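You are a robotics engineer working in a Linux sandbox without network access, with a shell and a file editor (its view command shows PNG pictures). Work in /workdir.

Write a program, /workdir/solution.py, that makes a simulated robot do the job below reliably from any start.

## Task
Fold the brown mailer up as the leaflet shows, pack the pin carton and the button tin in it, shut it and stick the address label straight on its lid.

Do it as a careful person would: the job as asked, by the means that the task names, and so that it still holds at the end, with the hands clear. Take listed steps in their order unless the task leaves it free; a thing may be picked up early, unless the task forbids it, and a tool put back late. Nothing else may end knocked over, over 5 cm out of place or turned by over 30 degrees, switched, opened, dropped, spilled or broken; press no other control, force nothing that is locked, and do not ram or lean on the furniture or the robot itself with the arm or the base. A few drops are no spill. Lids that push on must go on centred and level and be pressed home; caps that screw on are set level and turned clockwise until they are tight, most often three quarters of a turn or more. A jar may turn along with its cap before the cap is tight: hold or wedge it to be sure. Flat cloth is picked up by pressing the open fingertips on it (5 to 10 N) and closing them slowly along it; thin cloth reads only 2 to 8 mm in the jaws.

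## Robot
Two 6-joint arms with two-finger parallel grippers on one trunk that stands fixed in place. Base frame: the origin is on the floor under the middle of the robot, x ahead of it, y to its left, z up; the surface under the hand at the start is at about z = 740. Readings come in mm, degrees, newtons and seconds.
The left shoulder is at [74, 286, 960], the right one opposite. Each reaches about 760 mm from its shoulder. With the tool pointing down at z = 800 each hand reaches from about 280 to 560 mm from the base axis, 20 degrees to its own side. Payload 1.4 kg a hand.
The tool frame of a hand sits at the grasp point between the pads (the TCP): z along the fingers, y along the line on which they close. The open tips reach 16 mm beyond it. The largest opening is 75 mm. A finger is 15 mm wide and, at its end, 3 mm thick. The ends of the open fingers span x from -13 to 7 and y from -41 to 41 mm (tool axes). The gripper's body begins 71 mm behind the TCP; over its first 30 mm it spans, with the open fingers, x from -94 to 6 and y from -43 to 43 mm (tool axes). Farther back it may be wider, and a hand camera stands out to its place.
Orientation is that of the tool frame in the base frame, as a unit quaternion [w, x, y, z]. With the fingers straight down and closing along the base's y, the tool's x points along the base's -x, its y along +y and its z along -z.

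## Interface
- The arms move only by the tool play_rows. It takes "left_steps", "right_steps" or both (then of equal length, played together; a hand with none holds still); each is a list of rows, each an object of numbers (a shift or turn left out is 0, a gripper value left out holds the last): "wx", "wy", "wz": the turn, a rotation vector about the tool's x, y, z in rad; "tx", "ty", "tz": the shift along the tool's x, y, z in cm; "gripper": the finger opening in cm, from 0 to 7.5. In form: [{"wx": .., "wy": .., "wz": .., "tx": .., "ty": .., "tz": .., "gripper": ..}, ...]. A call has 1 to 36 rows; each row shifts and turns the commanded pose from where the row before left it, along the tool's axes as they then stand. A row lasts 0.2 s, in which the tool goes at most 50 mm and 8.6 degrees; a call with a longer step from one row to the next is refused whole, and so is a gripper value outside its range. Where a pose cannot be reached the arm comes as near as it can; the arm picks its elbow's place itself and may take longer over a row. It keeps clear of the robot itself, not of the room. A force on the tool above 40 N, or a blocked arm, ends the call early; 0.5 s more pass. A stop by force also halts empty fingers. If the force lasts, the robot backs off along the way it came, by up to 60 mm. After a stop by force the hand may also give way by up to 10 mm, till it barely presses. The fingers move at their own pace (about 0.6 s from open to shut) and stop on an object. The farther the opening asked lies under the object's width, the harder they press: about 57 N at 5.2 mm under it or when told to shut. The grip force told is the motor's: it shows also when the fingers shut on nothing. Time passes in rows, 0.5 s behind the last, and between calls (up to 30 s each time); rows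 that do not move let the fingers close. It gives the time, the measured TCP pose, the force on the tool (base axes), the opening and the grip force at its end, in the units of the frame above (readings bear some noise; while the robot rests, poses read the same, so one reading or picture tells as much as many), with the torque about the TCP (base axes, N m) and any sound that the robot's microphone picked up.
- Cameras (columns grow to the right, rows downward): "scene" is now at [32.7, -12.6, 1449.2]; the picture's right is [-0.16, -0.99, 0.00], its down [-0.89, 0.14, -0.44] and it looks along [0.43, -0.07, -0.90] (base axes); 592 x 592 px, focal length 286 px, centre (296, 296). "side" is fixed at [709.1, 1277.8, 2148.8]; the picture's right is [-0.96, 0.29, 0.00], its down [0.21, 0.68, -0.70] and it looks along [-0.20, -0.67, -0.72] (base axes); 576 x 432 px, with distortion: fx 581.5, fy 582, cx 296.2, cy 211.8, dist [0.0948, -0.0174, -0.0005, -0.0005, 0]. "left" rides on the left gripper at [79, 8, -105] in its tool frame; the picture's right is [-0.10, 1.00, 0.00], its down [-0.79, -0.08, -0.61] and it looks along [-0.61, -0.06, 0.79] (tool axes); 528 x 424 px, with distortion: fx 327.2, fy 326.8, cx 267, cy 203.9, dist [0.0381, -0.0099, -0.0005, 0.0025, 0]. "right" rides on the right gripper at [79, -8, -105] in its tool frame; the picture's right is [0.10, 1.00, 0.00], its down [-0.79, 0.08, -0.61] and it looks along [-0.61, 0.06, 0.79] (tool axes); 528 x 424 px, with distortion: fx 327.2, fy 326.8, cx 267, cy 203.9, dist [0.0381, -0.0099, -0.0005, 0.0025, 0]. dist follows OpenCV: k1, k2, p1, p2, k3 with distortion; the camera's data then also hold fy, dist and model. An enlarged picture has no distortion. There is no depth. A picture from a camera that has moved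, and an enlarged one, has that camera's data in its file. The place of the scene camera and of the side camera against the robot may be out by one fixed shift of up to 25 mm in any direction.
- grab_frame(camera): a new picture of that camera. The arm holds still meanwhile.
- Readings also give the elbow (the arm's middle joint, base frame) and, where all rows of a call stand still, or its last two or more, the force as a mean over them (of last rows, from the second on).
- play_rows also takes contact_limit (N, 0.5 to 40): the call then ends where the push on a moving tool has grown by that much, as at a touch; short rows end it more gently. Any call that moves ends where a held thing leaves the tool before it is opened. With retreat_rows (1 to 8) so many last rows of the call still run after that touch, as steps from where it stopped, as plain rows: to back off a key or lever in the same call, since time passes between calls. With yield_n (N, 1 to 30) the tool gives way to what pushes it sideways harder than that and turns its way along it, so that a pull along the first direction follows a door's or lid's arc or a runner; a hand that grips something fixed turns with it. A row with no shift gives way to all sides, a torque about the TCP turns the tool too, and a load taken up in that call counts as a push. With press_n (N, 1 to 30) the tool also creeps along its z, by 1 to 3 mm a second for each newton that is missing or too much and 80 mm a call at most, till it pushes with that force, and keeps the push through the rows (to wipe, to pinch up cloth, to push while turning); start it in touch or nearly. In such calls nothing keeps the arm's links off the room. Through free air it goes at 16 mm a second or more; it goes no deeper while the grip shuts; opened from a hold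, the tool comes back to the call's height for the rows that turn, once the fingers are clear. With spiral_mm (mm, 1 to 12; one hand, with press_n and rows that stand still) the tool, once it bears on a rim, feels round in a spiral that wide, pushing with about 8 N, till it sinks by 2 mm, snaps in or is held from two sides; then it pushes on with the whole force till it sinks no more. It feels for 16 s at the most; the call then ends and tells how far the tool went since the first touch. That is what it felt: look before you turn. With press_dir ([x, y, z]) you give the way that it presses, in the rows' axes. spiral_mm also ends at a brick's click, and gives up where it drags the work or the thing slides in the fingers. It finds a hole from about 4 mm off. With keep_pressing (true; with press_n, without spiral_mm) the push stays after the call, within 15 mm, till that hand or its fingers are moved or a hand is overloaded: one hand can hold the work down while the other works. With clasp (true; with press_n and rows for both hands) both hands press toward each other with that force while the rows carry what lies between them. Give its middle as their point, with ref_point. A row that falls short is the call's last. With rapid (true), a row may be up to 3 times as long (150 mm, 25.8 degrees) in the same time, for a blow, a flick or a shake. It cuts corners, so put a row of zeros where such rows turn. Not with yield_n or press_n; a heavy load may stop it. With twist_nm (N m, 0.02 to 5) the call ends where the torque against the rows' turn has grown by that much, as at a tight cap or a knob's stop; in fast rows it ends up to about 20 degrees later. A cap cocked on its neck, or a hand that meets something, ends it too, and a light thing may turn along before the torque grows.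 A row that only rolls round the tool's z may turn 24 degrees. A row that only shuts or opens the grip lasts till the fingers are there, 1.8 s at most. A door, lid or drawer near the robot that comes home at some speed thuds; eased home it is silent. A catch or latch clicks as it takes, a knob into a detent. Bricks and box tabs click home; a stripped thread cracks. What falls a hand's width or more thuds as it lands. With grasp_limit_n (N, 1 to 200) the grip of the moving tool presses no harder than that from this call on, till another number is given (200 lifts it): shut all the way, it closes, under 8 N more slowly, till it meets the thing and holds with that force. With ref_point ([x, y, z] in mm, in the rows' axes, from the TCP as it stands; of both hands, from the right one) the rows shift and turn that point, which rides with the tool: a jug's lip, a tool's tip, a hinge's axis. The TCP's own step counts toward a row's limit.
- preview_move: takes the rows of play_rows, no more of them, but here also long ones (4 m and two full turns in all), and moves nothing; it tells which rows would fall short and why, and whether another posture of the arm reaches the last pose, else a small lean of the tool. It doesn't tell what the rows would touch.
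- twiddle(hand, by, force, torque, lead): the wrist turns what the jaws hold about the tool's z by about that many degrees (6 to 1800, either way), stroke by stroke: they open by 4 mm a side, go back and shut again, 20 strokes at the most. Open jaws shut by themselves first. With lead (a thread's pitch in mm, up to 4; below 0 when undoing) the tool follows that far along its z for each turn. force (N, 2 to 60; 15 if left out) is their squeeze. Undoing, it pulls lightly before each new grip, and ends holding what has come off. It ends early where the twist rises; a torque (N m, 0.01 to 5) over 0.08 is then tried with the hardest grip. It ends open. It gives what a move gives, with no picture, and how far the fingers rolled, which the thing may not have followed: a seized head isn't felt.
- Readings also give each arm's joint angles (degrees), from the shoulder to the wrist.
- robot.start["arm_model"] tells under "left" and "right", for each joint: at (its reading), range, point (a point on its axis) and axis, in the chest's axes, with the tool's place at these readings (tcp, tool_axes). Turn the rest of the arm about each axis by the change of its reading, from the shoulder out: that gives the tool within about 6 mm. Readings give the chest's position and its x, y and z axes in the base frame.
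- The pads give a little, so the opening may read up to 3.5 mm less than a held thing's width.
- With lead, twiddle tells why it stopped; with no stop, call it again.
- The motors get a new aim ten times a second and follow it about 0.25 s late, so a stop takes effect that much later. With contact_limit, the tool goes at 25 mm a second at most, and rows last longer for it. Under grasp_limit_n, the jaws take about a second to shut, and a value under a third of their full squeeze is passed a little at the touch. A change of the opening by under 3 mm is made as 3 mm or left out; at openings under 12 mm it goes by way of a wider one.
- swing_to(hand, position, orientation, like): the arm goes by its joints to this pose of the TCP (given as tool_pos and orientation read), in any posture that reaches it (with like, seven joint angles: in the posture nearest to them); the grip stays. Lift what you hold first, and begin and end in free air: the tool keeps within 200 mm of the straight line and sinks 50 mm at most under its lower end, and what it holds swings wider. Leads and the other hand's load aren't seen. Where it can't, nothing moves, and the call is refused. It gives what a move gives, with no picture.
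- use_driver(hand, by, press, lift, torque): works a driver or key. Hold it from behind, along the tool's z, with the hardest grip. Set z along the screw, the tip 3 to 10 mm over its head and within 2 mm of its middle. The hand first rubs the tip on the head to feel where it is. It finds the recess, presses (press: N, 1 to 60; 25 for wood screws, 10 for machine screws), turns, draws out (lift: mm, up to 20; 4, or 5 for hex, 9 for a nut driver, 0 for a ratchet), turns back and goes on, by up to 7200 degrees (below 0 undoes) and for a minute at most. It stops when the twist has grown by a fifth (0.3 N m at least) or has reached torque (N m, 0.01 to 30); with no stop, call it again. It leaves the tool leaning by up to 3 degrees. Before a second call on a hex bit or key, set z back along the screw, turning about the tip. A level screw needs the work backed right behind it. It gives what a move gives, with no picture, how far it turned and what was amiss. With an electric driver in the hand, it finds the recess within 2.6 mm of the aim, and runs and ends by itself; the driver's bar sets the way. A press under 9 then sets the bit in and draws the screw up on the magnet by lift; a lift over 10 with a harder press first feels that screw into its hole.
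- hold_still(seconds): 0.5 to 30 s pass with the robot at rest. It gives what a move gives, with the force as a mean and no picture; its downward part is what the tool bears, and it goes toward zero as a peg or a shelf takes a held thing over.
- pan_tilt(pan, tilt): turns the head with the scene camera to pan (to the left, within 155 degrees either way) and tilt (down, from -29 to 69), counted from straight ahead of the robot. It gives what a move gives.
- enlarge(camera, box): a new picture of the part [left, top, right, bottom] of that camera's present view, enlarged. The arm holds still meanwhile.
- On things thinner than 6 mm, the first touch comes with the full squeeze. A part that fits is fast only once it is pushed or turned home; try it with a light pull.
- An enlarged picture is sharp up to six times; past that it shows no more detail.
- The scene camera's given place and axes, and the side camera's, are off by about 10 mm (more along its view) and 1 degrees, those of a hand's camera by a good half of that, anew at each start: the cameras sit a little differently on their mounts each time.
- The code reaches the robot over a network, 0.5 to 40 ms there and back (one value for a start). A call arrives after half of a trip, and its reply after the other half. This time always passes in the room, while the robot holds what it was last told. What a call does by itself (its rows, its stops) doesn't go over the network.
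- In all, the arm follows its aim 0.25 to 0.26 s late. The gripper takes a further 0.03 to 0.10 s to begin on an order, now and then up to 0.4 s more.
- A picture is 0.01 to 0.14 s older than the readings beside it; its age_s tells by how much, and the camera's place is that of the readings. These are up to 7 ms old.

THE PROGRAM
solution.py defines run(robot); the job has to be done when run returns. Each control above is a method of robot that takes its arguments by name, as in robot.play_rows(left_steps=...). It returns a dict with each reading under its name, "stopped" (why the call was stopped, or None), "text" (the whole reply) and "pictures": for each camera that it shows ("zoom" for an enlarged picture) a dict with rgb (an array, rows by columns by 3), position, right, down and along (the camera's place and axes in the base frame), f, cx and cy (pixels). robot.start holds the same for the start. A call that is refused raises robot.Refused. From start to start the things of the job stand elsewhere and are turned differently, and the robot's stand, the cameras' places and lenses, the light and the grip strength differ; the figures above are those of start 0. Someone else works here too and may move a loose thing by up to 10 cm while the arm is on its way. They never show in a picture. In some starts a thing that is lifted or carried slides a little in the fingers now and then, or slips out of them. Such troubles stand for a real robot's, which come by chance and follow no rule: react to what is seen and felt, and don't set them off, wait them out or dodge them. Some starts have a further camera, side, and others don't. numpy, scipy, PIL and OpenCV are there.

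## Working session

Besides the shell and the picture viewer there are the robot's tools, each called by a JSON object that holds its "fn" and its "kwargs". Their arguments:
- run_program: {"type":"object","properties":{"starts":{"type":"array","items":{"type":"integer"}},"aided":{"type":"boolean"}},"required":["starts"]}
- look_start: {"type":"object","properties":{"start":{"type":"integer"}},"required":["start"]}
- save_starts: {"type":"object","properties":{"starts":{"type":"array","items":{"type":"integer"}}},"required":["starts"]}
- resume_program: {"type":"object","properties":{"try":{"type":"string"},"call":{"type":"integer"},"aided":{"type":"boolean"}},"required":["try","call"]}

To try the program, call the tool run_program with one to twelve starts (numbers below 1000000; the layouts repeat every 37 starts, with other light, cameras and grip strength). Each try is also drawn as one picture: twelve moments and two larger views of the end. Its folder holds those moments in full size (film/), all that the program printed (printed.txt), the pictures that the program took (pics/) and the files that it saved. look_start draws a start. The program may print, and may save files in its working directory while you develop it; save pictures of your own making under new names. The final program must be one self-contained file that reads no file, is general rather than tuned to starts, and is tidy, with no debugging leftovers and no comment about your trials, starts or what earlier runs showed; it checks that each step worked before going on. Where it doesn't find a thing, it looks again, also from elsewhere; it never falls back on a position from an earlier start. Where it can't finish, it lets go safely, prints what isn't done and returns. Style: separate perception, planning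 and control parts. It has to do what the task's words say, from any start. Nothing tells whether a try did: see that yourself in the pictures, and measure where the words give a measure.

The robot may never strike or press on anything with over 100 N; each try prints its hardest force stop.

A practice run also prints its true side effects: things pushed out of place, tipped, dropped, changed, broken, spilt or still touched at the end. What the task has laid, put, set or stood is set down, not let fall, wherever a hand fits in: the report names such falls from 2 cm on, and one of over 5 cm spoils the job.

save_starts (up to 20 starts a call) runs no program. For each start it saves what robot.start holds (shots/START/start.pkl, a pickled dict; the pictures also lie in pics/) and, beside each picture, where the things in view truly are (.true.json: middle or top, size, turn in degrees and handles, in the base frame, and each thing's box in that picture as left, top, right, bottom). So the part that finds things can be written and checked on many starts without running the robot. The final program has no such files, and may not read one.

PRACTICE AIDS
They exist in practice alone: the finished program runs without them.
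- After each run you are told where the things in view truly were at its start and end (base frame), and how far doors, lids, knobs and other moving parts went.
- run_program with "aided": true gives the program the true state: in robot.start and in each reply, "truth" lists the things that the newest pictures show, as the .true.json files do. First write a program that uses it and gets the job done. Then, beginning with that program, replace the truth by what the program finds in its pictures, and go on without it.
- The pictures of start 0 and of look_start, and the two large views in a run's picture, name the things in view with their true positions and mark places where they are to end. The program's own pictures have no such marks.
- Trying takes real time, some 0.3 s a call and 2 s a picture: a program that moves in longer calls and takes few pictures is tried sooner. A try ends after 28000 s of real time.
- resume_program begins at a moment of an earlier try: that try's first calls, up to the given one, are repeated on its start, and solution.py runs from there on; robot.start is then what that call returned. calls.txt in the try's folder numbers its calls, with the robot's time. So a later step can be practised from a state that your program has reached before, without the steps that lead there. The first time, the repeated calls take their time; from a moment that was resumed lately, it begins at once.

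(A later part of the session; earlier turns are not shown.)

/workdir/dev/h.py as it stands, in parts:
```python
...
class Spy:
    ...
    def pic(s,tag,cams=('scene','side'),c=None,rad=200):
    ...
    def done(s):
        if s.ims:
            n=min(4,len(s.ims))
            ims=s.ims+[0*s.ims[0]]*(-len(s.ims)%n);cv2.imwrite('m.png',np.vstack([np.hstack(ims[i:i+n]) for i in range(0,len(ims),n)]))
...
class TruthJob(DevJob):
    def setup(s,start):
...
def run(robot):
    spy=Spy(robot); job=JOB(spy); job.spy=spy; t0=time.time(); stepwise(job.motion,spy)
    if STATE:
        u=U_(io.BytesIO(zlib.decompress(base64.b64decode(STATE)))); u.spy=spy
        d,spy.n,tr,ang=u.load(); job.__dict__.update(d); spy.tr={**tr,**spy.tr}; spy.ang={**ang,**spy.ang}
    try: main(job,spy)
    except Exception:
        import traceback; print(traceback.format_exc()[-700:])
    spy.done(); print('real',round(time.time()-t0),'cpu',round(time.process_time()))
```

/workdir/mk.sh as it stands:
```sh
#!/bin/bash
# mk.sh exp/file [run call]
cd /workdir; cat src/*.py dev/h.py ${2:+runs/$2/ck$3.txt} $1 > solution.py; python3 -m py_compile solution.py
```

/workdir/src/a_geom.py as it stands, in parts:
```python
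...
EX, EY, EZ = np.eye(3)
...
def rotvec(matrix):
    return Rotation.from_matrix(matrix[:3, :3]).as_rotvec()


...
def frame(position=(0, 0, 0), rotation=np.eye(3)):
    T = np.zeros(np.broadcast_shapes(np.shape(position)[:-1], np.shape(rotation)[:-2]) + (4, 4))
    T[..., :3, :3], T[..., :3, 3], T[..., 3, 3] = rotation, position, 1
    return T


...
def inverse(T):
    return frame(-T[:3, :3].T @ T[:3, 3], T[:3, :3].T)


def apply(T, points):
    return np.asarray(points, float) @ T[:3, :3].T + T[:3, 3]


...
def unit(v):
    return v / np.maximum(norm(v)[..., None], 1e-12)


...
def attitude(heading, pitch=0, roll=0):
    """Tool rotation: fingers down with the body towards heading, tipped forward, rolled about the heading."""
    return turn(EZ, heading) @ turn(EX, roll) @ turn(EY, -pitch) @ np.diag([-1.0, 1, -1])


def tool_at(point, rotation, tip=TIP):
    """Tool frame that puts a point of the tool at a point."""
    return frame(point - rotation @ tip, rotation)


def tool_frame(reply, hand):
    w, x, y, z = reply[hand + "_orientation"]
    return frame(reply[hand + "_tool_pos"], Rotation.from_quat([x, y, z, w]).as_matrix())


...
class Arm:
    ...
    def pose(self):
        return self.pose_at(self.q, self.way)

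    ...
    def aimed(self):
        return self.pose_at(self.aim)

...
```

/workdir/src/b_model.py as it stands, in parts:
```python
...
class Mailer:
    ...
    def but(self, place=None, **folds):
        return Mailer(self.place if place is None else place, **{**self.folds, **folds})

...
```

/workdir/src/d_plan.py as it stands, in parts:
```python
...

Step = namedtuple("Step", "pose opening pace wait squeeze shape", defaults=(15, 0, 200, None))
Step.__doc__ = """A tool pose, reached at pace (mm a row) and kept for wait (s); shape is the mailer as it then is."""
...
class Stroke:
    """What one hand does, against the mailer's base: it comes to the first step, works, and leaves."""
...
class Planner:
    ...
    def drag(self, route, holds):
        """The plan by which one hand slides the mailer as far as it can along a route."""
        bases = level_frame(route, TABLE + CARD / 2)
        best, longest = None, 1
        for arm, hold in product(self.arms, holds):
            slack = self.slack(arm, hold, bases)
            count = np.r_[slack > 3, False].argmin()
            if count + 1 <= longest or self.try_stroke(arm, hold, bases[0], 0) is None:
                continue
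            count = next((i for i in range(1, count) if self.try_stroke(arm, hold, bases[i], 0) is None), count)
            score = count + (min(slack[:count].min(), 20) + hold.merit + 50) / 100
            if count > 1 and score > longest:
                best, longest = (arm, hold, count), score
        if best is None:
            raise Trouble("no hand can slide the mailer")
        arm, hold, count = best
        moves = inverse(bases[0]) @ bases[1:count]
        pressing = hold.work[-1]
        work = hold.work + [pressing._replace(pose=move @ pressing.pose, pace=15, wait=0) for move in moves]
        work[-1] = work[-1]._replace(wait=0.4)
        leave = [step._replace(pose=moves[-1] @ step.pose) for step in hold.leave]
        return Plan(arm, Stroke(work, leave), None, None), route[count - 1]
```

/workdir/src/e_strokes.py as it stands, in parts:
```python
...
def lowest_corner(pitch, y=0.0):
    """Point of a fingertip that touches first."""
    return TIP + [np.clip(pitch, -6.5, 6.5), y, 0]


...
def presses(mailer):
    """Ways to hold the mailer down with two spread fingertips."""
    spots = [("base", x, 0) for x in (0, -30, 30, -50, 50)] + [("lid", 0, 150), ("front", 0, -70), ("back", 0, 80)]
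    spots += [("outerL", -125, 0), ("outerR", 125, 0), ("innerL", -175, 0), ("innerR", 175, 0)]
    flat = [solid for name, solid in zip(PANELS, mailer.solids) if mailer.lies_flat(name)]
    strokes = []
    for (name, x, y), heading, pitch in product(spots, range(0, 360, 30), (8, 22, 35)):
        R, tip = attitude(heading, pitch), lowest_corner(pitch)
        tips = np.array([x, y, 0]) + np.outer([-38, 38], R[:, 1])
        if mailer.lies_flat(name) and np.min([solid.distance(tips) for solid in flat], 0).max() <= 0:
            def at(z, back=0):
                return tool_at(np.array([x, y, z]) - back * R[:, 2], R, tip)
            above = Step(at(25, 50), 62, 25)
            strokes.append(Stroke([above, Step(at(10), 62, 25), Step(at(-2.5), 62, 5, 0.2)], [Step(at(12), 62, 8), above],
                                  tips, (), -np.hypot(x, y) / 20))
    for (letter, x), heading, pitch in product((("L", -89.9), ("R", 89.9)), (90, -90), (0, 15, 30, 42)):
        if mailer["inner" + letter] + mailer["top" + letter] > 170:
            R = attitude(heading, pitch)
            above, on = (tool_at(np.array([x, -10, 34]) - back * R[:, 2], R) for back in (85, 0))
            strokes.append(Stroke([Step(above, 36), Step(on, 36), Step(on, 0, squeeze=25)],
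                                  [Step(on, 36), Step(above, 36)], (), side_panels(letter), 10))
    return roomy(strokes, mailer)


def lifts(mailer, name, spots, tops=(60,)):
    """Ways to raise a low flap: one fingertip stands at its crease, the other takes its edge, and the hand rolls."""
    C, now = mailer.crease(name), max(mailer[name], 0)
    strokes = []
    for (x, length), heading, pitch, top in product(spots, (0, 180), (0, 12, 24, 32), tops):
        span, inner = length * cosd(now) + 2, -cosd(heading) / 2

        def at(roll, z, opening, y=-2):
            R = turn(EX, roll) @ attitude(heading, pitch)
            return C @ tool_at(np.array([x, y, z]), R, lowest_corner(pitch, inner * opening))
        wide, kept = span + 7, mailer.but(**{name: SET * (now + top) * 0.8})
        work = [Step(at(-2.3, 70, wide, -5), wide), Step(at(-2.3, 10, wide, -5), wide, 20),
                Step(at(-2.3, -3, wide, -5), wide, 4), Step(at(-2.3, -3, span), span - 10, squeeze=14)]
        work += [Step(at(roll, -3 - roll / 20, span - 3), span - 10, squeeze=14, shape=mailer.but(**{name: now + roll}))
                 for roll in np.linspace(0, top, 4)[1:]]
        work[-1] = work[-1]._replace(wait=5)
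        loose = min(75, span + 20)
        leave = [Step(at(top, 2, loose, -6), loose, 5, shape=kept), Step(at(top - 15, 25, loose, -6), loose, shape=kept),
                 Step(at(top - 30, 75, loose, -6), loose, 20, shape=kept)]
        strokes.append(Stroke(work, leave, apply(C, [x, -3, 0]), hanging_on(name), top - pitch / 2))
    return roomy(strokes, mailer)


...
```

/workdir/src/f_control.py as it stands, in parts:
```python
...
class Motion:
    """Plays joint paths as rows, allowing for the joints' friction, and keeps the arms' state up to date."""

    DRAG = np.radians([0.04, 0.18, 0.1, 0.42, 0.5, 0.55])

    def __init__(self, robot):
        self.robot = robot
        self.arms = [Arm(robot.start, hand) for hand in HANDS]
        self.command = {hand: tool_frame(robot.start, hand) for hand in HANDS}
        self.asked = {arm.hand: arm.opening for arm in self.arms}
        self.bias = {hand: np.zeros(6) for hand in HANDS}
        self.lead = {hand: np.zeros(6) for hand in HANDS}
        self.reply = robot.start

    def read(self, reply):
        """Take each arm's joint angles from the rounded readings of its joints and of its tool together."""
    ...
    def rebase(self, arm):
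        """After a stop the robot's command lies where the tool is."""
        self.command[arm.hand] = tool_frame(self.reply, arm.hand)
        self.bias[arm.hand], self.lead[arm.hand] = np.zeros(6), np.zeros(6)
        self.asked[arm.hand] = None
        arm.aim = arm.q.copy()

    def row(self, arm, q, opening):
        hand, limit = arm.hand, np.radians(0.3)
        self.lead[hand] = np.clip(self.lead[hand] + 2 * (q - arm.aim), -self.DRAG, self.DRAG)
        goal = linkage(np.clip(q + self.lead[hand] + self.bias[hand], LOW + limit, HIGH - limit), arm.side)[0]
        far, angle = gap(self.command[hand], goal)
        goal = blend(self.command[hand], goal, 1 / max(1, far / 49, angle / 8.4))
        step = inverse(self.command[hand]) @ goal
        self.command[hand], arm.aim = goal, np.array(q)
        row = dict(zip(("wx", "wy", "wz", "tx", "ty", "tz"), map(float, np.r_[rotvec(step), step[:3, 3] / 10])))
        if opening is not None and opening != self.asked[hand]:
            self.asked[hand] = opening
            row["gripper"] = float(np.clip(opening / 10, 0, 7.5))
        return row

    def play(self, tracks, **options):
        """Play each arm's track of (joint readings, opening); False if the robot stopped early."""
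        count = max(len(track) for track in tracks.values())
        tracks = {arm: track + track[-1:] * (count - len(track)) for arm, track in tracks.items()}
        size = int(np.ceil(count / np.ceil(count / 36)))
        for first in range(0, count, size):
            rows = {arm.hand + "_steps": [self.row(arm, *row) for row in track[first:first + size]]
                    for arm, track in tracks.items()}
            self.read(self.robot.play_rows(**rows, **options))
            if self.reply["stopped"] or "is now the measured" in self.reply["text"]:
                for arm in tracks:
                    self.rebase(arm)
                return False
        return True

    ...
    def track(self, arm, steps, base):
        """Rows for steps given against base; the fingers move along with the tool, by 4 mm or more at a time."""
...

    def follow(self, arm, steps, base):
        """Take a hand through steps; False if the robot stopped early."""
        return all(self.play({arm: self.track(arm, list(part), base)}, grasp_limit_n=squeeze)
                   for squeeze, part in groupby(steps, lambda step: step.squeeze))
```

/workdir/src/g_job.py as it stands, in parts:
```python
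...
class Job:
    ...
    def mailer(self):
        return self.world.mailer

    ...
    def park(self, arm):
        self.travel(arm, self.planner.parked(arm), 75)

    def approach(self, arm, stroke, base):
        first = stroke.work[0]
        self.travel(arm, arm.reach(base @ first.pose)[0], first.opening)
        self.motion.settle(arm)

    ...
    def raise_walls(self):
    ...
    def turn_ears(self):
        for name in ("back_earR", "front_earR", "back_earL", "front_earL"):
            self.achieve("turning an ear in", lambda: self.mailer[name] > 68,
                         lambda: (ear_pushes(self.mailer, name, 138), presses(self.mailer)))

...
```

{"fn": "run_program", "kwargs": {"starts": [28], "aided": true}}

```text
start 28: the program ran to its end; ended at 60 s after 54 calls; force stops 0; side effects: none; picture: runs/027_start28/film.png
truly, at the start (base frame, mm): brown mailer middle [403.0, -1.0, 741.0], turned -98.0 degrees; pin carton middle [676.0, 223.0, 748.0], turned -140.0 degrees; brown mailer inside top [406.0, -2.0, 743.0], turned -98.0 degrees; button tin middle [388.0, 336.0, 748.0], turned 18.0 degrees; address label middle [608.0, -337.0, 815.0], turned -78.0 degrees; brown mailer right front ear middle [307.0, -103.0, 741.0], turned to -0.0 degrees (shut 90.0, open 0.0); brown mailer left front ear middle [337.0, 122.0, 741.0], turned to -0.0 degrees (shut 90.0, open 0.0); brown mailer right outer wall middle [386.0, -123.0, 741.0], turned to -0.0 degrees (shut 90.0, open 0.0); brown mailer left wall top middle [423.0, 152.0, 741.0], turned to 0.0 degrees (shut 90.0, open 0.0); brown mailer left inner wall middle [427.0, 184.0, 741.0], turned to 0.0 degrees (shut 90.0, open 0.0); brown mailer left outer wall middle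 [419.0, 120.0, 741.0], turned to -0.0 degrees (shut 90.0, open 0.0); brown mailer right wall top middle [382.0, -155.0, 741.0], turned to 0.0 degrees (shut 90.0, open 0.0); brown mailer front wall middle [321.0, 10.0, 741.0], turned to -0.0 degrees (shut 90.0, open 0.0); brown mailer right inner wall middle [378.0, -186.0, 741.0], turned to 0.0 degrees (shut 90.0, open 0.0); brown mailer right back ear middle [468.0, -125.0, 741.0], turned to 0.0 degrees (shut 90.0, open 0.0); brown mailer left back ear middle [498.0, 101.0, 741.0], turned to 0.0 degrees (shut 90.0, open 0.0)
truly, at the end (base frame, mm): brown mailer middle [403.0, -1.0, 741.0], turned -98.0 degrees; pin carton middle [676.0, 223.0, 748.0], turned -140.0 degrees; brown mailer inside top [407.0, -2.0, 743.0], turned -98.0 degrees; button tin middle [388.0, 336.0, 748.0], turned 18.0 degrees; address label middle [608.0, -337.0, 815.0], turned -78.0 degrees; brown mailer back wall middle [486.0, -12.0, 742.0], turned to 0.0 degrees (shut 90.0, open 0.0); brown mailer front wall middle [321.0, 10.0, 742.0], turned to 0.0 degrees (shut 90.0, open 0.0); brown mailer left outer wall middle [420.0, 120.0, 742.0], turned to 0.0 degrees (shut 90.0, open 0.0); brown mailer right outer wall middle [387.0, -123.0, 742.0], turned to 0.0 degrees (shut 90.0, open 0.0); brown mailer left back ear middle [499.0, 101.0, 742.0], turned to 0.0 degrees (shut 90.0, open 0.0); brown mailer left front ear middle [337.0, 122.0, 742.0], turned to 0.0 degrees (shut 90.0, open 0.0); brown mailer right back ear middle [469.0, -125.0, 742.0], turned to 0.0 degrees (shut 90.0, open 0.0); brown mailer right front ear middle [307.0, -103.0, 742.0], turned to 0.0 degrees (shut 90.0, open 0.0); brown mailer left wall top middle [424.0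, 152.0, 742.0], turned to -0.0 degrees (shut 90.0, open 0.0); brown mailer right wall top middle [383.0, -155.0, 742.0], turned to -0.0 degrees (shut 90.0, open 0.0); brown mailer lid middle [566.0, -23.0, 742.0], turned to -0.0 degrees (shut 90.0, open 0.0)
truly, parts that move: brown mailer right front ear turns from 90 (shut) to 0 (open) degrees: -0 at the start, -0 to -0 on the way, 0 at the end; brown mailer left front ear turns from 90 (shut) to 0 (open) degrees: -0 at the start, -0 to -0 on the way, 0 at the end; brown mailer right outer wall turns from 90 (shut) to 0 (open) degrees: -0 at the start, -0 to -0 on the way, 0 at the end; brown mailer left wall top turns from 90 (shut) to 0 (open) degrees: 0 at the start, 0 to 0 on the way, -0 at the end; brown mailer left inner wall turns from 90 (shut) to 0 (open) degrees: 0 at the start, 0 to 0 on the way, -0 at the end; brown mailer left outer wall turns from 90 (shut) to 0 (open) degrees: -0 at the start, -0 to -0 on the way, 0 at the end; brown mailer right wall top turns from 90 (shut) to 0 (open) degrees: 0 at the start, 0 to 0 on the way, -0 at the end; brown mailer front wall turns from 90 (shut) to 0 (open) degrees: -0 at the start, -0 to -0 on the way, 0 at the end
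 13 l tip=[0. 4. 1.] e=[-2. -2.  8.] F=[-4. -4. 10.] w=62/0 B=[0. 0.],0,0 
    14 l tip=[ 1.  4. 72.] e=[-1. -2.  1.] F=[ 2.  1. -2.] w=62/0 B=[0. 0.],0,0 
  do left z=[ 0.2  0.5 -0.9] at=[-1. -2. 87.] n=10  cpu=1
    19 l tip=[ 1.  4. 15.] e=[-0. -1.  2.] F=[0. 0. 2.] w=62/0 B=[0. 0.],0,0 
    20 l tip=[ 2.  5. 10.] e=[ 1. -0.  2.] F=[-1.  0.  2.] w=62/0 B=[0. 0.],0,0 
    21 l tip=[3. 5. 7.] e=[ 1. -0.  2.] F=[-1. -1.  2.] w=62/0 B=[0. 0.],0,0 
    22 l tip=[2. 5. 4.] e=[ 0. -0.  1.] F=[-1.  1.  3.] w=62/0 B=[0. 0.],0,0 
    23 l tip=[2. 5. 4.] e=[0. 0. 3.] F=[-0. -0.  5.] w=62/0 B=[0. 0.],0,0 
    24 l tip=[2. 5. 4.] e=[ 0. -0.  4.] F=[-2. -3. 10.] w=62/0 B=[0. 0.],0,0 
    25 l tip=[2. 5. 3.] e=[ 0. -0.  6.] F=[-5. -7. 16.] w=62/0 B=[0. 0.],0,0 
    26 l tip=[2. 5. 3.] e=[ 0. -1.  7.] F=[-3. -4. 17.] w=62/0 B=[0. 0.],0,0 
    27 l tip=[ 2.  5. 72.] e=[-0.  0. -1.] F=[-0. -1. -3.] w=62/0 B=[0. 0.],0,0 
  do right z=[-0.   0.1 -1. ] at=[-1.  4. 87.] n=10  cpu=1
    33 r tip=[-2.  6.  9.] e=[ 0. -0. -2.] F=[ 0. -0.  2.] w=62/0 B=[0. 0.],0,0 
    34 r tip=[-2.  6.  4.] e=[-0.  0. -2.] F=[ 1. -0.  3.] w=62/0 B=[0. 0.],0,0 
    35 r tip=[-2.  6.  2.] e=[-0.  0. -0.] F=[ 1. -1.  5.] w=62/0 B=[0. 0.],0,0 
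    36 r tip=[-3.  6.  2.] e=[-1. -0.  1.] F=[ 4. -4.  9.] w=62/0 B=[0. 0.],0,0 
    37 r tip=[-2.  6.  2.] e=[-0. -0.  3.] F=[ 5. -4. 10.] w=62/0 B=[0. 0.],0,0 
    38 r tip=[-2.  5.  1.] e=[-0. -1.  4.] F=[-0.  2. 13.] w=62/0 B=[0. 0.],0,0 
    39 r tip=[-3.  5.  1.] e=[-0. -1.  6.] F=[-2.  2. 17.] w=62/0 B=[0. 0.],0,0 
    40 r tip=[-2.  5.  0.] e=[-0. -1.  7.] F=[-1.  2. 19.] w=62/0 B=[0. 0.],0,0 
    41 r tip=[-4.  8. 66.] e=[-2.  2. -5.] F=[-1.  1. -3.] w=62/0 B=[0. 0.],0,0 
  do right z=[-0.2  0.5 -0.9] at=[ 1. -2. 87.] n=10  cpu=1
    46 r tip=[-2.  4. 17.] e=[ 0. -1.  3.] F=[1. 0. 2.] w=62/0 B=[0. 0.],0,0 
    47 r tip=[-3.  6. 12.] e=[-1.  0.  4.] F=[ 1. -1.  3.] w=62/0 B=[0. 0.],0,0 
    48 r tip=[-4.  6. 10.] e=[-2.  1.  5.] F=[-0. -0.  3.] w=62/0 B=[0. 0.],0,0 
    49 r tip=[-3.  6.  8.] e=[-1.  1.  5.] F=[1. 1. 3.] w=62/0 B=[0. 0.],0,0 
    50 r tip=[-3.  6.  5.] e=[-1.  1.  4.] F=[1. 0. 2.] w=62/0 B=[0. 0.],0,0 
    51 r tip=[-3.  6.  5.] e=[-1.  1.  5.] F=[ 2. -2.  8.] w=62/0 B=[0. 0.],0,0 
    52 r tip=[-3.  6.  4.] e=[-1.  1.  7.] F=[ 4. -5. 13.] w=62/0 B=[0. 0.],0,0 
    53 r tip=[-3.  7.  3.] e=[-1.  2.  8.] F=[ 7. -6. 16.] w=62/0 B=[0. 0.],0,0 
    54 r tip=[-5. 10. 75.] e=[-3.  4.  1.] F=[-0.  0. -3.] w=62/0 B=[0. 0.],0,0 
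real 43 cpu 1
```

```bash
cd /workdir && cat > exp/t1.py <<'E'
JOB=TruthJob
def main(j,spy):
    j.setup(28); mo=j.motion; a=j.arms[1]; B=j.mailer.base
    j.park(j.arms[0])
    def show(tag,r,text=False):
        mo.read(r); print(tag,f"t={r['time_s']:.1f}",apply(inverse(B)@a.pose,tip),'F',np.array(r['right_ft_force']),'raw-cmd',tool_frame(r,'right')[:3,3]-mo.command['right'][:3,3],np.degrees(rotvec(inverse(mo.command['right'])@tool_frame(r,'right'))))
    for pitch,keep in ((30,False),(8,True)):
        R=attitude(110,pitch); tip=lowest_corner(pitch)
        st=Stroke([Step(tool_at(np.array([0,0,z]),R,tip),62) for z in (70,8)],[])
        j.approach(a,st,B); mo.follow(a,st.work[1:],B); show('above',mo.reply)
        d=list(map(float,-a.pose[2,:3]))
        print(spy.preview_move(right_steps=[{'tz':0}]))
        show('press',spy.play_rows(right_steps=[{'tz':0}]*3,press_n=6,press_dir=d,**({'keep_pressing':True} if keep else {})))
        print(spy.preview_move(right_steps=[{'tz':0}]))
        show('still',spy.hold_still(seconds=1))
        show('press2',spy.play_rows(right_steps=[{'ty':.3}]*10,press_n=6,press_dir=d,**({'keep_pressing':True} if keep else {}))); print(spy.mailer().place)
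        show('zero',spy.play_rows(right_steps=[{'tz':0}]*3))
        show('up',spy.play_rows(right_steps=[{'tz':-1}]*3))
        T=mo.command['right']; mo.command['right']=T@frame([0,30,-30]); show('rel',mo.reply); a.aim=a.q.copy()
E
./mk.sh exp/t1.py
```

```text
(no output)
```

{"fn": "run_program", "kwargs": {"starts": [28], "aided": true}}

```text
start 28: the program ran to its end; ended at 29 s after 25 calls; force stops 0; side effects: none; picture: runs/028_start28/film.png
truly, at the start (base frame, mm): brown mailer middle [403.0, -1.0, 741.0], turned -98.0 degrees; pin carton middle [676.0, 223.0, 748.0], turned -140.0 degrees; brown mailer inside top [406.0, -2.0, 743.0], turned -98.0 degrees; button tin middle [388.0, 336.0, 748.0], turned 18.0 degrees; address label middle [608.0, -337.0, 815.0], turned -78.0 degrees; brown mailer right front ear middle [307.0, -103.0, 741.0], turned to -0.0 degrees (shut 90.0, open 0.0); brown mailer left front ear middle [337.0, 122.0, 741.0], turned to -0.0 degrees (shut 90.0, open 0.0); brown mailer right outer wall middle [386.0, -123.0, 741.0], turned to -0.0 degrees (shut 90.0, open 0.0); brown mailer left wall top middle [423.0, 152.0, 741.0], turned to 0.0 degrees (shut 90.0, open 0.0); brown mailer left inner wall middle [427.0, 184.0, 741.0], turned to 0.0 degrees (shut 90.0, open 0.0); brown mailer left outer wall middle [419.0, 120.0, 741.0], turned to -0.0 degrees (shut 90.0, open 0.0); brown mailer right wall top middle [382.0, -155.0, 741.0], turned to 0.0 degrees (shut 90.0, open 0.0); brown mailer front wall middle [321.0, 10.0, 741.0], turned to -0.0 degrees (shut 90.0, open 0.0); brown mailer right inner wall middle [378.0, -186.0, 741.0], turned to 0.0 degrees (shut 90.0, open 0.0); brown mailer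 right back ear middle [468.0, -125.0, 741.0], turned to 0.0 degrees (shut 90.0, open 0.0); brown mailer left back ear middle [498.0, 101.0, 741.0], turned to 0.0 degrees (shut 90.0, open 0.0)
truly, at the end (base frame, mm): brown mailer middle [403.0, 41.0, 742.0], turned -100.0 degrees; pin carton middle [676.0, 223.0, 748.0], turned -140.0 degrees; brown mailer inside top [407.0, 41.0, 743.0], turned -100.0 degrees; button tin middle [388.0, 336.0, 748.0], turned 18.0 degrees; address label middle [608.0, -337.0, 815.0], turned -78.0 degrees; brown mailer back wall middle [485.0, 27.0, 742.0], turned to -0.0 degrees (shut 90.0, open 0.0); brown mailer front wall middle [322.0, 56.0, 742.0], turned to 0.0 degrees (shut 90.0, open 0.0); brown mailer right outer wall middle [382.0, -79.0, 742.0], turned to 0.0 degrees (shut 90.0, open 0.0); brown mailer right back ear middle [464.0, -84.0, 742.0], turned to 0.0 degrees (shut 90.0, open 0.0); brown mailer right front ear middle [303.0, -56.0, 742.0], turned to 0.0 degrees (shut 90.0, open 0.0); brown mailer left outer wall middle [424.0, 162.0, 742.0], turned to 0.0 degrees (shut 90.0, open 0.0); brown mailer right wall top middle [377.0, -111.0, 742.0], turned to -0.0 degrees (shut 90.0, open 0.0); brown mailer left back ear middle [503.0, 139.0, 742.0], turned to 0.0 degrees (shut 90.0, open 0.0); brown mailer left front ear middle [342.0, 167.0, 742.0], turned to 0.0 degrees (shut 90.0, open 0.0); brown mailer lid middle [565.0, 13.0, 742.0], turned to 0.0 degrees (shut 90.0, open 0.0); brown mailer left wall top middle [430.0, 194.0, 742.0], turned to -0.0 degrees (shut 90.0, open 0.0)
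truly, parts that move: brown mailer right front ear turns from 90 (shut) to 0 (open) degrees: -0 at the start, -0 to -0 on the way, 0 at the end; brown mailer left front ear turns from 90 (shut) to 0 (open) degrees: -0 at the start, -0 to -0 on the way, 0 at the end; brown mailer right outer wall turns from 90 (shut) to 0 (open) degrees: -0 at the start, -0 to -0 on the way, 0 at the end; brown mailer left wall top turns from 90 (shut) to 0 (open) degrees: 0 at the start, 0 to 0 on the way, -0 at the end; brown mailer left inner wall turns from 90 (shut) to 0 (open) degrees: 0 at the start, 0 to 0 on the way, 0 at the end; brown mailer left outer wall turns from 90 (shut) to 0 (open) degrees: -0 at the start, -0 to -0 on the way, 0 at the end; brown mailer right wall top turns from 90 (shut) to 0 (open) degrees: 0 at the start, 0 to 0 on the way, -0 at the end; brown mailer front wall turns from 90 (shut) to 0 (open) degrees: -0 at the start, -0 to -0 on the way, 0 at the end
: [0.16, 0.99, 0.0], 'pivot': [353.0, 30.0, 741.0], 'now': 0.0, 'shut_open': [90.0, 0.0]}, {'name': 'brown mailer right outer wall', 'centre': [387.0, -99.0, 742.0], 'moves': 'turns', 'axis': [-0.99, 0.16, 0.0], 'pivot': [392.0, -70.0, 741.0], 'now': 0.0, 'shut_open': [90.0, 0.0]}, {'name': 'brown mailer right back ear', 'centre': [469.0, -103.0, 742.0], 'handles': [[463.0, -121.0, 742.0]], 'moves': 'turns', 'axis': [-0.99, 0.16, 0.0], 'pivot': [475.0, -80.0, 742.0], 'now': 0.0, 'shut_open': [90.0, 0.0]}, {'name': 'brown mailer right front ear', 'centre': [308.0, -78.0, 742.0], 'handles': [[309.0, -96.0, 742.0]], 'moves': 'turns', 'axis': [-0.99, 0.16, 0.0], 'pivot': [310.0, -54.0, 742.0], 'now': 0.0, 'shut_open': [90.0, 0.0]}, {'name': 'brown mailer right wall top', 'centre': [382.0, -131.0, 742.0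], 'moves': 'turns', 'axis': [-0.99, 0.16, 0.0], 'pivot': [383.0, -128.0, 742.0], 'now': -0.0, 'shut_open': [90.0, 0.0]}, {'name': 'brown mailer left outer wall', 'centre': [426.0, 143.0, 742.0], 'moves': 'turns', 'axis': [0.99, -0.16, 0.0], 'pivot': [421.0, 114.0, 741.0], 'now': 0.0, 'shut_open': [90.0, 0.0]}, {'name': 'brown mailer left back ear', 'centre': [505.0, 121.0, 742.0], 'handles': [[504.0, 140.0, 742.0]], 'moves': 'turns', 'axis': [0.99, -0.16, 0.0], 'pivot': [503.0, 97.0, 742.0], 'now': 0.0, 'shut_open': [90.0, 0.0]}, {'name': 'brown mailer left front ear', 'centre': [344.0, 147.0, 742.0], 'handles': [[350.0, 164.0, 742.0]], 'moves': 'turns', 'axis': [0.99, -0.16, 0.0], 'pivot': [338.0, 124.0, 742.0], 'now': 0.0, 'shut_open': [90.0, 0.0]}, {'name': 'brown mailer lid', 'centre': [569.0, -4.0, 742.0], 'moves': 'turns', 'axis': [-0.16, -0.99, 0.0], 'pivot': [517.0, 4.0, 742.0], 'now': 0.0, 'shut_open': [90.0, 0.0]}, {'name': 'brown mailer right inner wall', 'centre': [377.0, -163.0, 742.0], 'handles': [[374.0, -183.0, 742.0]], 'moves': 'turns', 'axis': [-0.99, 0.16, 0.0], 'pivot': [382.0, -134.0, 742.0], 'now': -0.0, 'shut_open': [90.0, 0.0]}], 'pictures': {}}
still t=24.5 [-3.3  2.7  1.3] F [1.2 1.2 8.5] raw-cmd [ -0.9   2.  -19.7] [0.5 0.3 0. ]
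press2 t=27.1 [-27.7  -4.1   1.4] F [-3.6 -7.1 10. ] raw-cmd [ -5.1  27.8 -19.1] [ 0.8  0.1 -0.9]
[ 404.   40. -100.]
zero t=28.2 [-28.1  -4.2   1.3] F [-5.3 -7.5  8.2] raw-cmd [ -5.1  28.1 -19.2] [ 0.8  0.1 -0.9]
up t=29.3 [-30.6  -7.3  21.1] F [ 4.8  4.1 -1.6] raw-cmd [-7.8 31.   1.7] [ 0.2 -0.4 -0.4]
rel t=29.3 [-30.6  -7.3  21.1] F [ 4.8  4.1 -1.6] raw-cmd [  2.3   4.3 -29.7] [ 0.2 -0.4 -0.4]
real 29 cpu 1
```

```bash
cd /workdir && cut -c1-400 runs/028_start28/printed.txt
```

```text
above t=8.8 [ 2.7 -4.2  9.5] F [-0.1  0.   2.6] raw-cmd [-3.9 -1.3  1. ] [-0.   0.8 -0.4]
{'stopped': None, 'text': 'every row is in reach', 'every row is in reach': '', 'truth': [{'name': 'brown mailer', 'centre': [403.0, -1.0, 741.0], 'size': [186.0, 108.0, 3.0], 'yaw': -98.0, 'tilt': 0, 'foot_top_z': [740.0, 743.0]}, {'name': 'pin carton', 'centre': [676.0, 223.0, 748.0], 'size': [90.0, 52.0, 17.0], 'yaw': -140.0, 'tilt': 0, 'foot_top_z': [740.0, 757.0]}, {'name': 'brown mailer insi
press t=9.9 [ 0.7 -3.2  1.9] F [-2.1 -3.6  5.7] raw-cmd [-2.8  0.6 -6.5] [-0.1  0.6 -0.2]
{'stopped': None, 'text': 'every row is in reach', 'every row is in reach': '', 'truth': [{'name': 'brown mailer', 'centre': [403.0, -1.0, 741.0], 'size': [186.0, 108.0, 3.0], 'yaw': -98.0, 'tilt': 0, 'foot_top_z': [740.0, 743.0]}, {'name': 'pin carton', 'centre': [676.0, 223.0, 748.0], 'size': [90.0, 52.0, 17.0], 'yaw': -140.0, 'tilt': 0, 'foot_top_z': [740.0, 757.0]}, {'name': 'brown mailer insi
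still t=11.4 [ 0.7 -3.2  1.8] F [-2.8 -3.3  6.2] raw-cmd [-2.8  0.6 -6.6] [-0.1  0.6 -0.2]
press2 t=13.9 [-28.   -3.4   1.9] F [-2.9 -6.4  7. ] raw-cmd [-0.1 29.4 -6.1] [ 0.5 -1.4 -0.5]
[408.  21. -99.]
zero t=15.0 [-28.3  -3.5   1.9] F [-1.  -3.5  7. ] raw-cmd [-0.2 29.8 -6.1] [ 0.4 -1.4 -0.5]
up t=16.1 [-21.8 -21.8  20.5] F [ 2.8  3.  -2.9] raw-cmd [-19.1  26.1  13.2] [ 0.1 -0.5 -0.5]
rel t=16.1 [-21.8 -21.8  20.5] F [ 2.8  3.  -2.9] raw-cmd [  1.6   0.9 -13.9] [ 0.1 -0.5 -0.5]
above t=21.9 [-2.9  2.4  9.3] F [-0.9 -1.   2. ] raw-cmd [ -1.2   1.4 -11.7] [0.5 0.4 0. ]
{'stopped': None, 'text': 'every row is in reach', 'every row is in reach': '', 'truth': [{'name': 'brown mailer', 'centre': [407.0, 22.0, 742.0], 'size': [186.0, 108.0, 3.0], 'yaw': -99.0, 'tilt': 0, 'foot_top_z': [740.0, 743.0]}, {'name': 'pin carton', 'centre': [676.0, 223.0, 748.0], 'size': [90.0, 52.0, 17.0], 'yaw': -140.0, 'tilt': 0, 'foot_top_z': [740.0, 757.0]}, {'name': 'brown mailer insi
press t=23.0 [-3.4  3.   2.2] F [-1.7 -0.8  3.2] raw-cmd [ -0.6   1.9 -18.8] [0.4 0.1 0.1]
{'stopped': None, 'text': 'every row is in reach', 'every row is in reach': '', 'truth': [{'name': 'brown mailer', 'centre': [407.0, 22.0, 741.0], 'size': [186.0, 108.0, 3.0], 'yaw': -99.0, 'tilt': 0, 'foot_top_z': [740.0, 743.0]}, {'name': 'pin carton', 'centre': [676.0, 223.0, 748.0], 'size': [90.0, 52.0, 17.0], 'yaw': -140.0, 'tilt': 0, 'foot_top_z': [740.0, 757.0]}, {'name': 'brown mailer insi
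still t=24.5 [-3.3  2.7  1.3] F [1.2 1.2 8.5] raw-cmd [ -0.9   2.  -19.7] [0.5 0.3 0. ]
press2 t=27.1 [-27.7  -4.1   1.4] F [-3.6 -7.1 10. ] raw-cmd [ -5.1  27.8 -19.1] [ 0.8  0.1 -0.9]
[ 404.   40. -100.]
zero t=28.2 [-28.1  -4.2   1.3] F [-5.3 -7.5  8.2] raw-cmd [ -5.1  28.1 -19.2] [ 0.8  0.1 -0.9]
up t=29.3 [-30.6  -7.3  21.1] F [ 4.8  4.1 -1.6] raw-cmd [-7.8 31.   1.7] [ 0.2 -0.4 -0.4]
rel t=29.3 [-30.6  -7.3  21.1] F [ 4.8  4.1 -1.6] raw-cmd [  2.3   4.3 -29.7] [ 0.2 -0.4 -0.4]
real 29 cpu 1
```

```bash
cd /workdir && python3 - <<'E'
p='src/f_control.py'; s=open(p).read()
s=s.replace('''        self.reply = robot.start
''','''        self.sag = {}
        self.reply = robot.start
''')
s=s.replace('''        self.asked[arm.hand] = None
''','''        self.asked[arm.hand] = None
        self.sag.pop(arm.hand, None)
''')
s=s.replace('''    def row(self''','''    def allow_for_creep(self, hand, pressing):
        """Pressing lowers the robot's command by itself; reckon that in when the pressing ends."""
        sag = self.command[hand][2, 3] - tool_frame(self.reply, hand)[2, 3]
        if pressing:
            self.sag.setdefault(hand, sag)
        elif hand in self.sag:
            self.command[hand] = frame((self.sag.pop(hand) - sag - self.PRELOAD) * EZ) @ self.command[hand]

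    def row(self''')
s=s.replace('''0.5, 0.55])
''','''0.5, 0.55])
    PRELOAD = 2.0
''')
s=s.replace('''        size = int(''','''        for arm in tracks:
            self.allow_for_creep(arm.hand, "press_n" in options)
        size = int(''')
s=s[:s.index("    def follow")]+'''    def follow(self, arm, steps, base):
        """Take a hand through steps; False if the robot stopped early."""
        def manner(step):
            return step.squeeze, step.press, step.press and tuple(step.pose[2, :3].round(1))

        for (squeeze, press, _), part in groupby(steps, manner):
            part, options = list(part), {"grasp_limit_n": squeeze}
            if press:
                options.update(press_n=press, press_dir=(-unit(arm.aimed[2, :3] + part[-1].pose[2, :3])).tolist())
            if not self.play({arm: self.track(arm, part, base)}, **options):
                return False
        return True
'''
open(p,'w').write(s)
p='src/d_plan.py'; s=open(p).read()
s=s.replace('"pose opening pace wait squeeze shape", defaults=(15, 0, 200, None))','"pose opening pace wait squeeze press shape", defaults=(15, 0, 200, 0, None))')
s=s.replace("pace=15, wait=0) for move","pace=10, wait=0) for move")
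open(p,'w').write(s)
p='src/e_strokes.py'; s=open(p).read()
s=s.replace("Step(at(10), 62, 25), Step(at(-2.5), 62, 5, 0.2)]","Step(at(7), 62, 25), Step(at(4), 62, 5, 0.8, press=6)]")
a=s.index("        work = [Step(at(-2.3, 70"); b=s.index("        work[-1] = work[-1]._replace(wait=5)")
s=s[:a]+'''        work = [Step(at(-2.3, 70, wide, -5), wide), Step(at(-2.3, 7, wide, -5), wide, 20),
                Step(at(-2.3, 2, wide, -5), wide, 2, 0.8, press=8), Step(at(-2.3, 2, span), span - 10, 2, 0.6, 14, 8)]
        work += [Step(at(roll, 2, span - 3), span - 10, squeeze=14, press=8, shape=mailer.but(**{name: now + roll}))
                 for roll in np.linspace(0, top, 4)[1:]]
'''+s[b:]
s=s.replace("Step(at(top, 2, loose, -6)","Step(at(top, 6, loose, -6)")
open(p,'w').write(s)
E
cat > exp/t1.py <<'E'
JOB=TruthJob; VERBOSE=True
def main(j,spy):
    j.setup(28)
    j.raise_walls(); spy.pic('walls')
    j.turn_ears(); spy.pic('ears')
E
python3 - <<'E'
p='/workdir/dev/h.py'; s=open(p).read()
s=s.replace("    spy.done(); print('real'","    spy.done(); print(' '*3000); print('real'")
open(p,'w').write(s)
E
./mk.sh exp/t1.py
```

```text
(no output)
```

{"fn": "run_program", "kwargs": {"starts": [28], "aided": true}}

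```text
start 28: the program ran to its end; ended at 155 s after 125 calls; force stops 0; side effects: none; picture: runs/029_start28/film.png
truly, at the start (base frame, mm): brown mailer middle [403.0, -1.0, 741.0], turned -98.0 degrees; pin carton middle [676.0, 223.0, 748.0], turned -140.0 degrees; brown mailer inside top [406.0, -2.0, 743.0], turned -98.0 degrees; button tin middle [388.0, 336.0, 748.0], turned 18.0 degrees; address label middle [608.0, -337.0, 815.0], turned -78.0 degrees; brown mailer right front ear middle [307.0, -103.0, 741.0], turned to -0.0 degrees (shut 90.0, open 0.0); brown mailer left front ear middle [337.0, 122.0, 741.0], turned to -0.0 degrees (shut 90.0, open 0.0); brown mailer right outer wall middle [386.0, -123.0, 741.0], turned to -0.0 degrees (shut 90.0, open 0.0); brown mailer left wall top middle [423.0, 152.0, 741.0], turned to 0.0 degrees (shut 90.0, open 0.0); brown mailer left inner wall middle [427.0, 184.0, 741.0], turned to 0.0 degrees (shut 90.0, open 0.0); brown mailer left outer wall middle [419.0, 120.0, 741.0], turned to -0.0 degrees (shut 90.0, open 0.0); brown mailer right wall top middle [382.0, -155.0, 741.0], turned to 0.0 degrees (shut 90.0, open 0.0); brown mailer front wall middle [321.0, 10.0, 741.0], turned to -0.0 degrees (shut 90.0, open 0.0); brown mailer right inner wall middle [378.0, -186.0, 741.0], turned to 0.0 degrees (shut 90.0, open 0.0); brown mailer right back ear middle [468.0, -125.0, 741.0], turned to 0.0 degrees (shut 90.0, open 0.0); brown mailer left back ear middle [498.0, 101.0, 741.0], turned to 0.0 degrees (shut 90.0, open 0.0)
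truly, at the end (base frame, mm): brown mailer middle [400.0, -1.0, 742.0], turned -98.0 degrees; pin carton middle [676.0, 223.0, 748.0], turned -140.0 degrees; brown mailer inside top [404.0, -1.0, 743.0], turned -98.0 degrees; button tin middle [388.0, 336.0, 748.0], turned 18.0 degrees; address label middle [608.0, -337.0, 815.0], turned -78.0 degrees; brown mailer front wall middle [318.0, 10.0, 742.0], turned to 0.0 degrees (shut 90.0, open 0.0); brown mailer back wall middle [482.0, -12.0, 742.0], turned to -0.0 degrees (shut 90.0, open 0.0); brown mailer right outer wall middle [384.0, -122.0, 742.0], turned to 0.0 degrees (shut 90.0, open 0.0); brown mailer left outer wall middle [416.0, 121.0, 742.0], turned to 0.0 degrees (shut 90.0, open 0.0); brown mailer right front ear middle [304.0, -103.0, 742.0], turned to 0.0 degrees (shut 90.0, open 0.0); brown mailer right back ear middle [466.0, -124.0, 742.0], turned to 0.0 degrees (shut 90.0, open 0.0); brown mailer left front ear middle [334.0, 122.0, 742.0], turned to 0.0 degrees (shut 90.0, open 0.0); brown mailer left back ear middle [496.0, 101.0, 742.0], turned to 0.0 degrees (shut 90.0, open 0.0); brown mailer right wall top middle [379.0, -154.0, 742.0], turned to -0.0 degrees (shut 90.0, open 0.0); brown mailer left wall top middle [420.0, 153.0, 742.0], turned to -0.0 degrees (shut 90.0, open 0.0); brown mailer lid middle [563.0, -23.0, 742.0], turned to 0.0 degrees (shut 90.0, open 0.0)
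truly, parts that move: brown mailer right front ear turns from 90 (shut) to 0 (open) degrees: -0 at the start, -0 to -0 on the way, 0 at the end; brown mailer left front ear turns from 90 (shut) to 0 (open) degrees: -0 at the start, -0 to -0 on the way, 0 at the end; brown mailer right outer wall turns from 90 (shut) to 0 (open) degrees: -0 at the start, -0 to -0 on the way, 0 at the end; brown mailer left wall top turns from 90 (shut) to 0 (open) degrees: 0 at the start, 0 to 0 on the way, -0 at the end; brown mailer left inner wall turns from 90 (shut) to 0 (open) degrees: 0 at the start, 0 to 0 on the way, 0 at the end; brown mailer left outer wall turns from 90 (shut) to 0 (open) degrees: -0 at the start, -0 to -0 on the way, 0 at the end; brown mailer right wall top turns from 90 (shut) to 0 (open) degrees: 0 at the start, 0 to 0 on the way, -0 at the end; brown mailer front wall turns from 90 (shut) to 0 (open) degrees: -0 at the start, -0 to -0 on the way, 0 at the end
                                                                                                                                                                                                                                                                                                                                                                                                                                                                                                                                                                                                                                                                                                                                                                                                                                                                                                                                                                                                                                                                                                                                                                                                                                                                                                                                                                                                                                                                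                                                                                                                                                                                                                                                                                                                                                                                                                                                                                                                                                                                                                                                                                                                                                                                                                                                                                                                                                                                                                                                                                                                   
real 137 cpu 27
```

```bash
cd /workdir && grep -v '^    [0-9]' runs/029_start28/printed.txt | cut -c1-150; sed -n 1,40p runs/029_start28/printed.txt | cut -c1-150
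```

```text
  do left z=[ 0.1  0.  -1. ] at=[-3.  0. 91.] n=6  cpu=3
#11 t=18 [403.  -1. -98.] 
  do left z=[ 0.1  0.  -1. ] at=[-3.  0. 91.] n=6  cpu=5
#21 t=30 [403.  -1. -98.] 
  do left z=[ 0.1  0.  -1. ] at=[-3.  0. 91.] n=6  cpu=7
#31 t=42 [403.  -1. -98.] 
  do left z=[ 0.1  0.  -1. ] at=[-3.  0. 91.] n=6  cpu=9
#41 t=54 [403.  -1. -98.] 
  do left z=[ 0.1  0.  -1. ] at=[-3.  0. 91.] n=6  cpu=12
#51 t=66 [402.  -1. -98.] 
  do left z=[ 0.1  0.  -1. ] at=[-3.  0. 91.] n=6  cpu=14
#60 t=77 [400.  -1. -98.] 
  do left z=[ 0.1  0.  -1. ] at=[-3.  0. 91.] n=6  cpu=16
#68 t=87 [400.  -1. -98.] 
  do left z=[ 0.1  0.  -1. ] at=[-3.  0. 91.] n=6  cpu=18
#78 t=99 [400.  -1. -98.] 
  do left z=[ 0.1  0.  -1. ] at=[-3.  0. 91.] n=6  cpu=20
#88 t=111 [400.  -1. -98.] 
  do left z=[ 0.1  0.  -1. ] at=[-3.  0. 91.] n=6  cpu=21
#98 t=122 [400.  -1. -98.] 
  do left z=[ 0.1  0.  -1. ] at=[-3.  0. 91.] n=6  cpu=23
#107 t=133 [400.  -1. -98.] 
  do left z=[ 0.1  0.  -1. ] at=[-3.  0. 91.] n=6  cpu=25
#117 t=145 [400.  -1. -98.] 
  do left z=[ 0.1  0.  -1. ] at=[-3.  0. 91.] n=6  cpu=27
#125 t=155 [400.  -1. -98.] 
k (most recent call last):
  File "solution.py", line 1087, in run
    try: main(job,spy)
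         ~~~~^^^^^^^^^
  File "solution.py", line 1094, in main
    j.raise_walls(); spy.pic('walls')
    ~~~~~~~~~~~~~^^
  File "solution.py", line 978, in raise_walls
    self.achieve(f"lifting the {name} wall", lambda: self.mailer[name] > 28,
    ~~~~~~~~~~~~^^^^^^^^^^^^^^^^^^^^^^^^^^^^^^^^^^^^^^^^^^^^^^^^^^^^^^^^^^^^
                 lambda: (lifts(self.mailer, name, edges[name]), ()), 6)
                 ^^^^^^^^^^^^^^^^^^^^^^^^^^^^^^^^^^^^^^^^^^^^^^^^^^^^^^^
  File "solution.py", line 960, in achieve
    raise Trouble(what + " did not work")
<run_path>.Trouble: lifting the front wall did not work

                                                                                                                                                      
real 137 cpu 27
  do left z=[ 0.1  0.  -1. ] at=[-3.  0. 91.] n=6  cpu=3
    6 l tip=[ 3. -2. 11.] e=[-4. -2.  3.] F=[-1. -1.  2.] w=62/0 B=[0. 0.],0,0 
    7 l tip=[ 3. -1.  1.] e=[-3. -1. -4.] F=[-1. -2.  9.] w=62/0 B=[0. 0.],0,0 
    8 l tip=[ 3. -2.  0.] e=[-3. -1. -4.] F=[2. 2. 8.] w=62/0 B=[0. 0.],0,0 
    9 l tip=[ 3. -3. 12.] e=[-4. -2. -1.] F=[ 2.  2. -2.] w=62/0 B=[0. 0.],0,0 
    10 l tip=[-1. -1. 76.] e=[-0. -1.  1.] F=[ 1.  1. -2.] w=62/0 B=[0. 0.],0,0 
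#11 t=18 [403.  -1. -98.] 
  do left z=[ 0.1  0.  -1. ] at=[-3.  0. 91.] n=6  cpu=5
    16 l tip=[ 2. -4.  6.] e=[-5. -4. -2.] F=[-2. -1.  2.] w=62/0 B=[0. 0.],0,0 
    17 l tip=[ 2. -1.  1.] e=[-4. -1. -4.] F=[-4. -5.  8.] w=62/0 B=[0. 0.],0,0 
    18 l tip=[ 2. -3.  0.] e=[-5. -2. -5.] F=[2. 4. 8.] w=62/0 B=[0. 0.],0,0 
    19 l tip=[ 2. -5.  8.] e=[-4. -4. -5.] F=[ 1.  1. -2.] w=62/0 B=[0. 0.],0,0 
    20 l tip=[-3. -1. 69.] e=[-3. -1. -6.] F=[ 0. -0. -3.] w=62/0 B=[0. 0.],0,0 
#21 t=30 [403.  -1. -98.] 
  do left z=[ 0.1  0.  -1. ] at=[-3.  0. 91.] n=6  cpu=7
    26 l tip=[ 6.  0. 12.] e=[-1.  0.  4.] F=[-0.  0.  1.] w=62/0 B=[0. 0.],0,0 
    27 l tip=[7. 1. 1.] e=[ 0.  1. -3.] F=[-2. -1.  9.] w=62/0 B=[0. 0.],0,0 
    28 l tip=[9. 1. 1.] e=[ 3.  2. -4.] F=[ 3.  2. 10.] w=62/0 B=[0. 0.],0,0 
    29 l tip=[ 9. -2. 14.] e=[ 3. -0.  1.] F=[ 1.  1. -3.] w=62/0 B=[0. 0.],0,0 
    30 l tip=[ 6. -0. 76.] e=[ 6. -0.  0.] F=[ 1. -1. -3.] w=62/0 B=[0. 0.],0,0 
#31 t=42 [403.  -1. -98.] 
  do left z=[ 0.1  0.  -1. ] at=[-3.  0. 91.] n=6  cpu=9
    36 l tip=[ 2. -4.  8.] e=[-5. -4.  0.] F=[-1.  0.  3.] w=62/0 B=[0. 0.],0,0 
    37 l tip=[ 2. -3.  1.] e=[-4. -3. -4.] F=[-1. -1.  9.] w=62/0 B=[0. 0.],0,0 
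    38 l tip=[ 4. -4.  0.] e=[-2. -2. -4.] F=[ 1. -2.  7.] w=62/0 B=[0. 0.],0,0 
    39 l tip=[ 5. -4. 11.] e=[-2. -3. -2.] F=[ 3.  6. -2.] w=62/0 B=[0. 0.],0,0 
    40 l tip=[-0. -1. 72.] e=[ 0. -1. -3.] F=[ 1. -0. -3.] w=62/0 B=[0. 0.],0,0 
#41 t=54 [403.  -1. -98.] 
  do left z=[ 0.1  0.  -1. ] at=[-3.  0. 91.] n=6  cpu=12
    46 l tip=[ 3. -4. 10.] e=[-3. -4.  2.] F=[-0. -0.  1.] w=62/0 B=[0. 0.],0,0 
    47 l tip=[ 4. -2.  1.] e=[-2. -2. -4.] F=[ 2.  2. 10.] w=62/0 B=[0. 0.],0,0 
    48 l tip=[ 7. -3.  1.] e=[ 1. -2. -4.] F=[2. 3. 8.] w=62/0 B=[0. 0.],0,0 
    49 l tip=[ 5. -6. 10.] e=[-2. -6. -3.] F=[ 1.  2. -2.] w=62/0 B=[ 0. -1.],0,0 
    50 l tip=[-2. -2. 72.] e=[-1. -3. -3.] F=[ 1.  1. -2.] w=62/0 B=[ 0. -1.],0,0 
#51 t=66 [402.  -1. -98.] 
  do left z=[ 0.1  0.  -1. ] at=[-3.  0. 91.] n=6  cpu=14
    55 l tip=[ 7. -1.  9.] e=[ 1. -1.  1.] F=[-1. -0.  1.] w=62/0 B=[0. 0.],0,0 
    56 l tip=[ 7. -0.  1.] e=[ 1. -0. -4.] F=[-1.  1.  9.] w=62/0 B=[0. 0.],0,0 
    57 l tip=[ 9. -4.  2.] e=[-0. 16. -3.] F=[1. 7. 9.] w=62/0 B=[0. 0.],0,0 
    58 l tip=[  7. -15.   9.] e=[-2.  3. -4.] F=[ 1.  2. -3.] w=62/0 B=[ 0. -2.],0,0 
```

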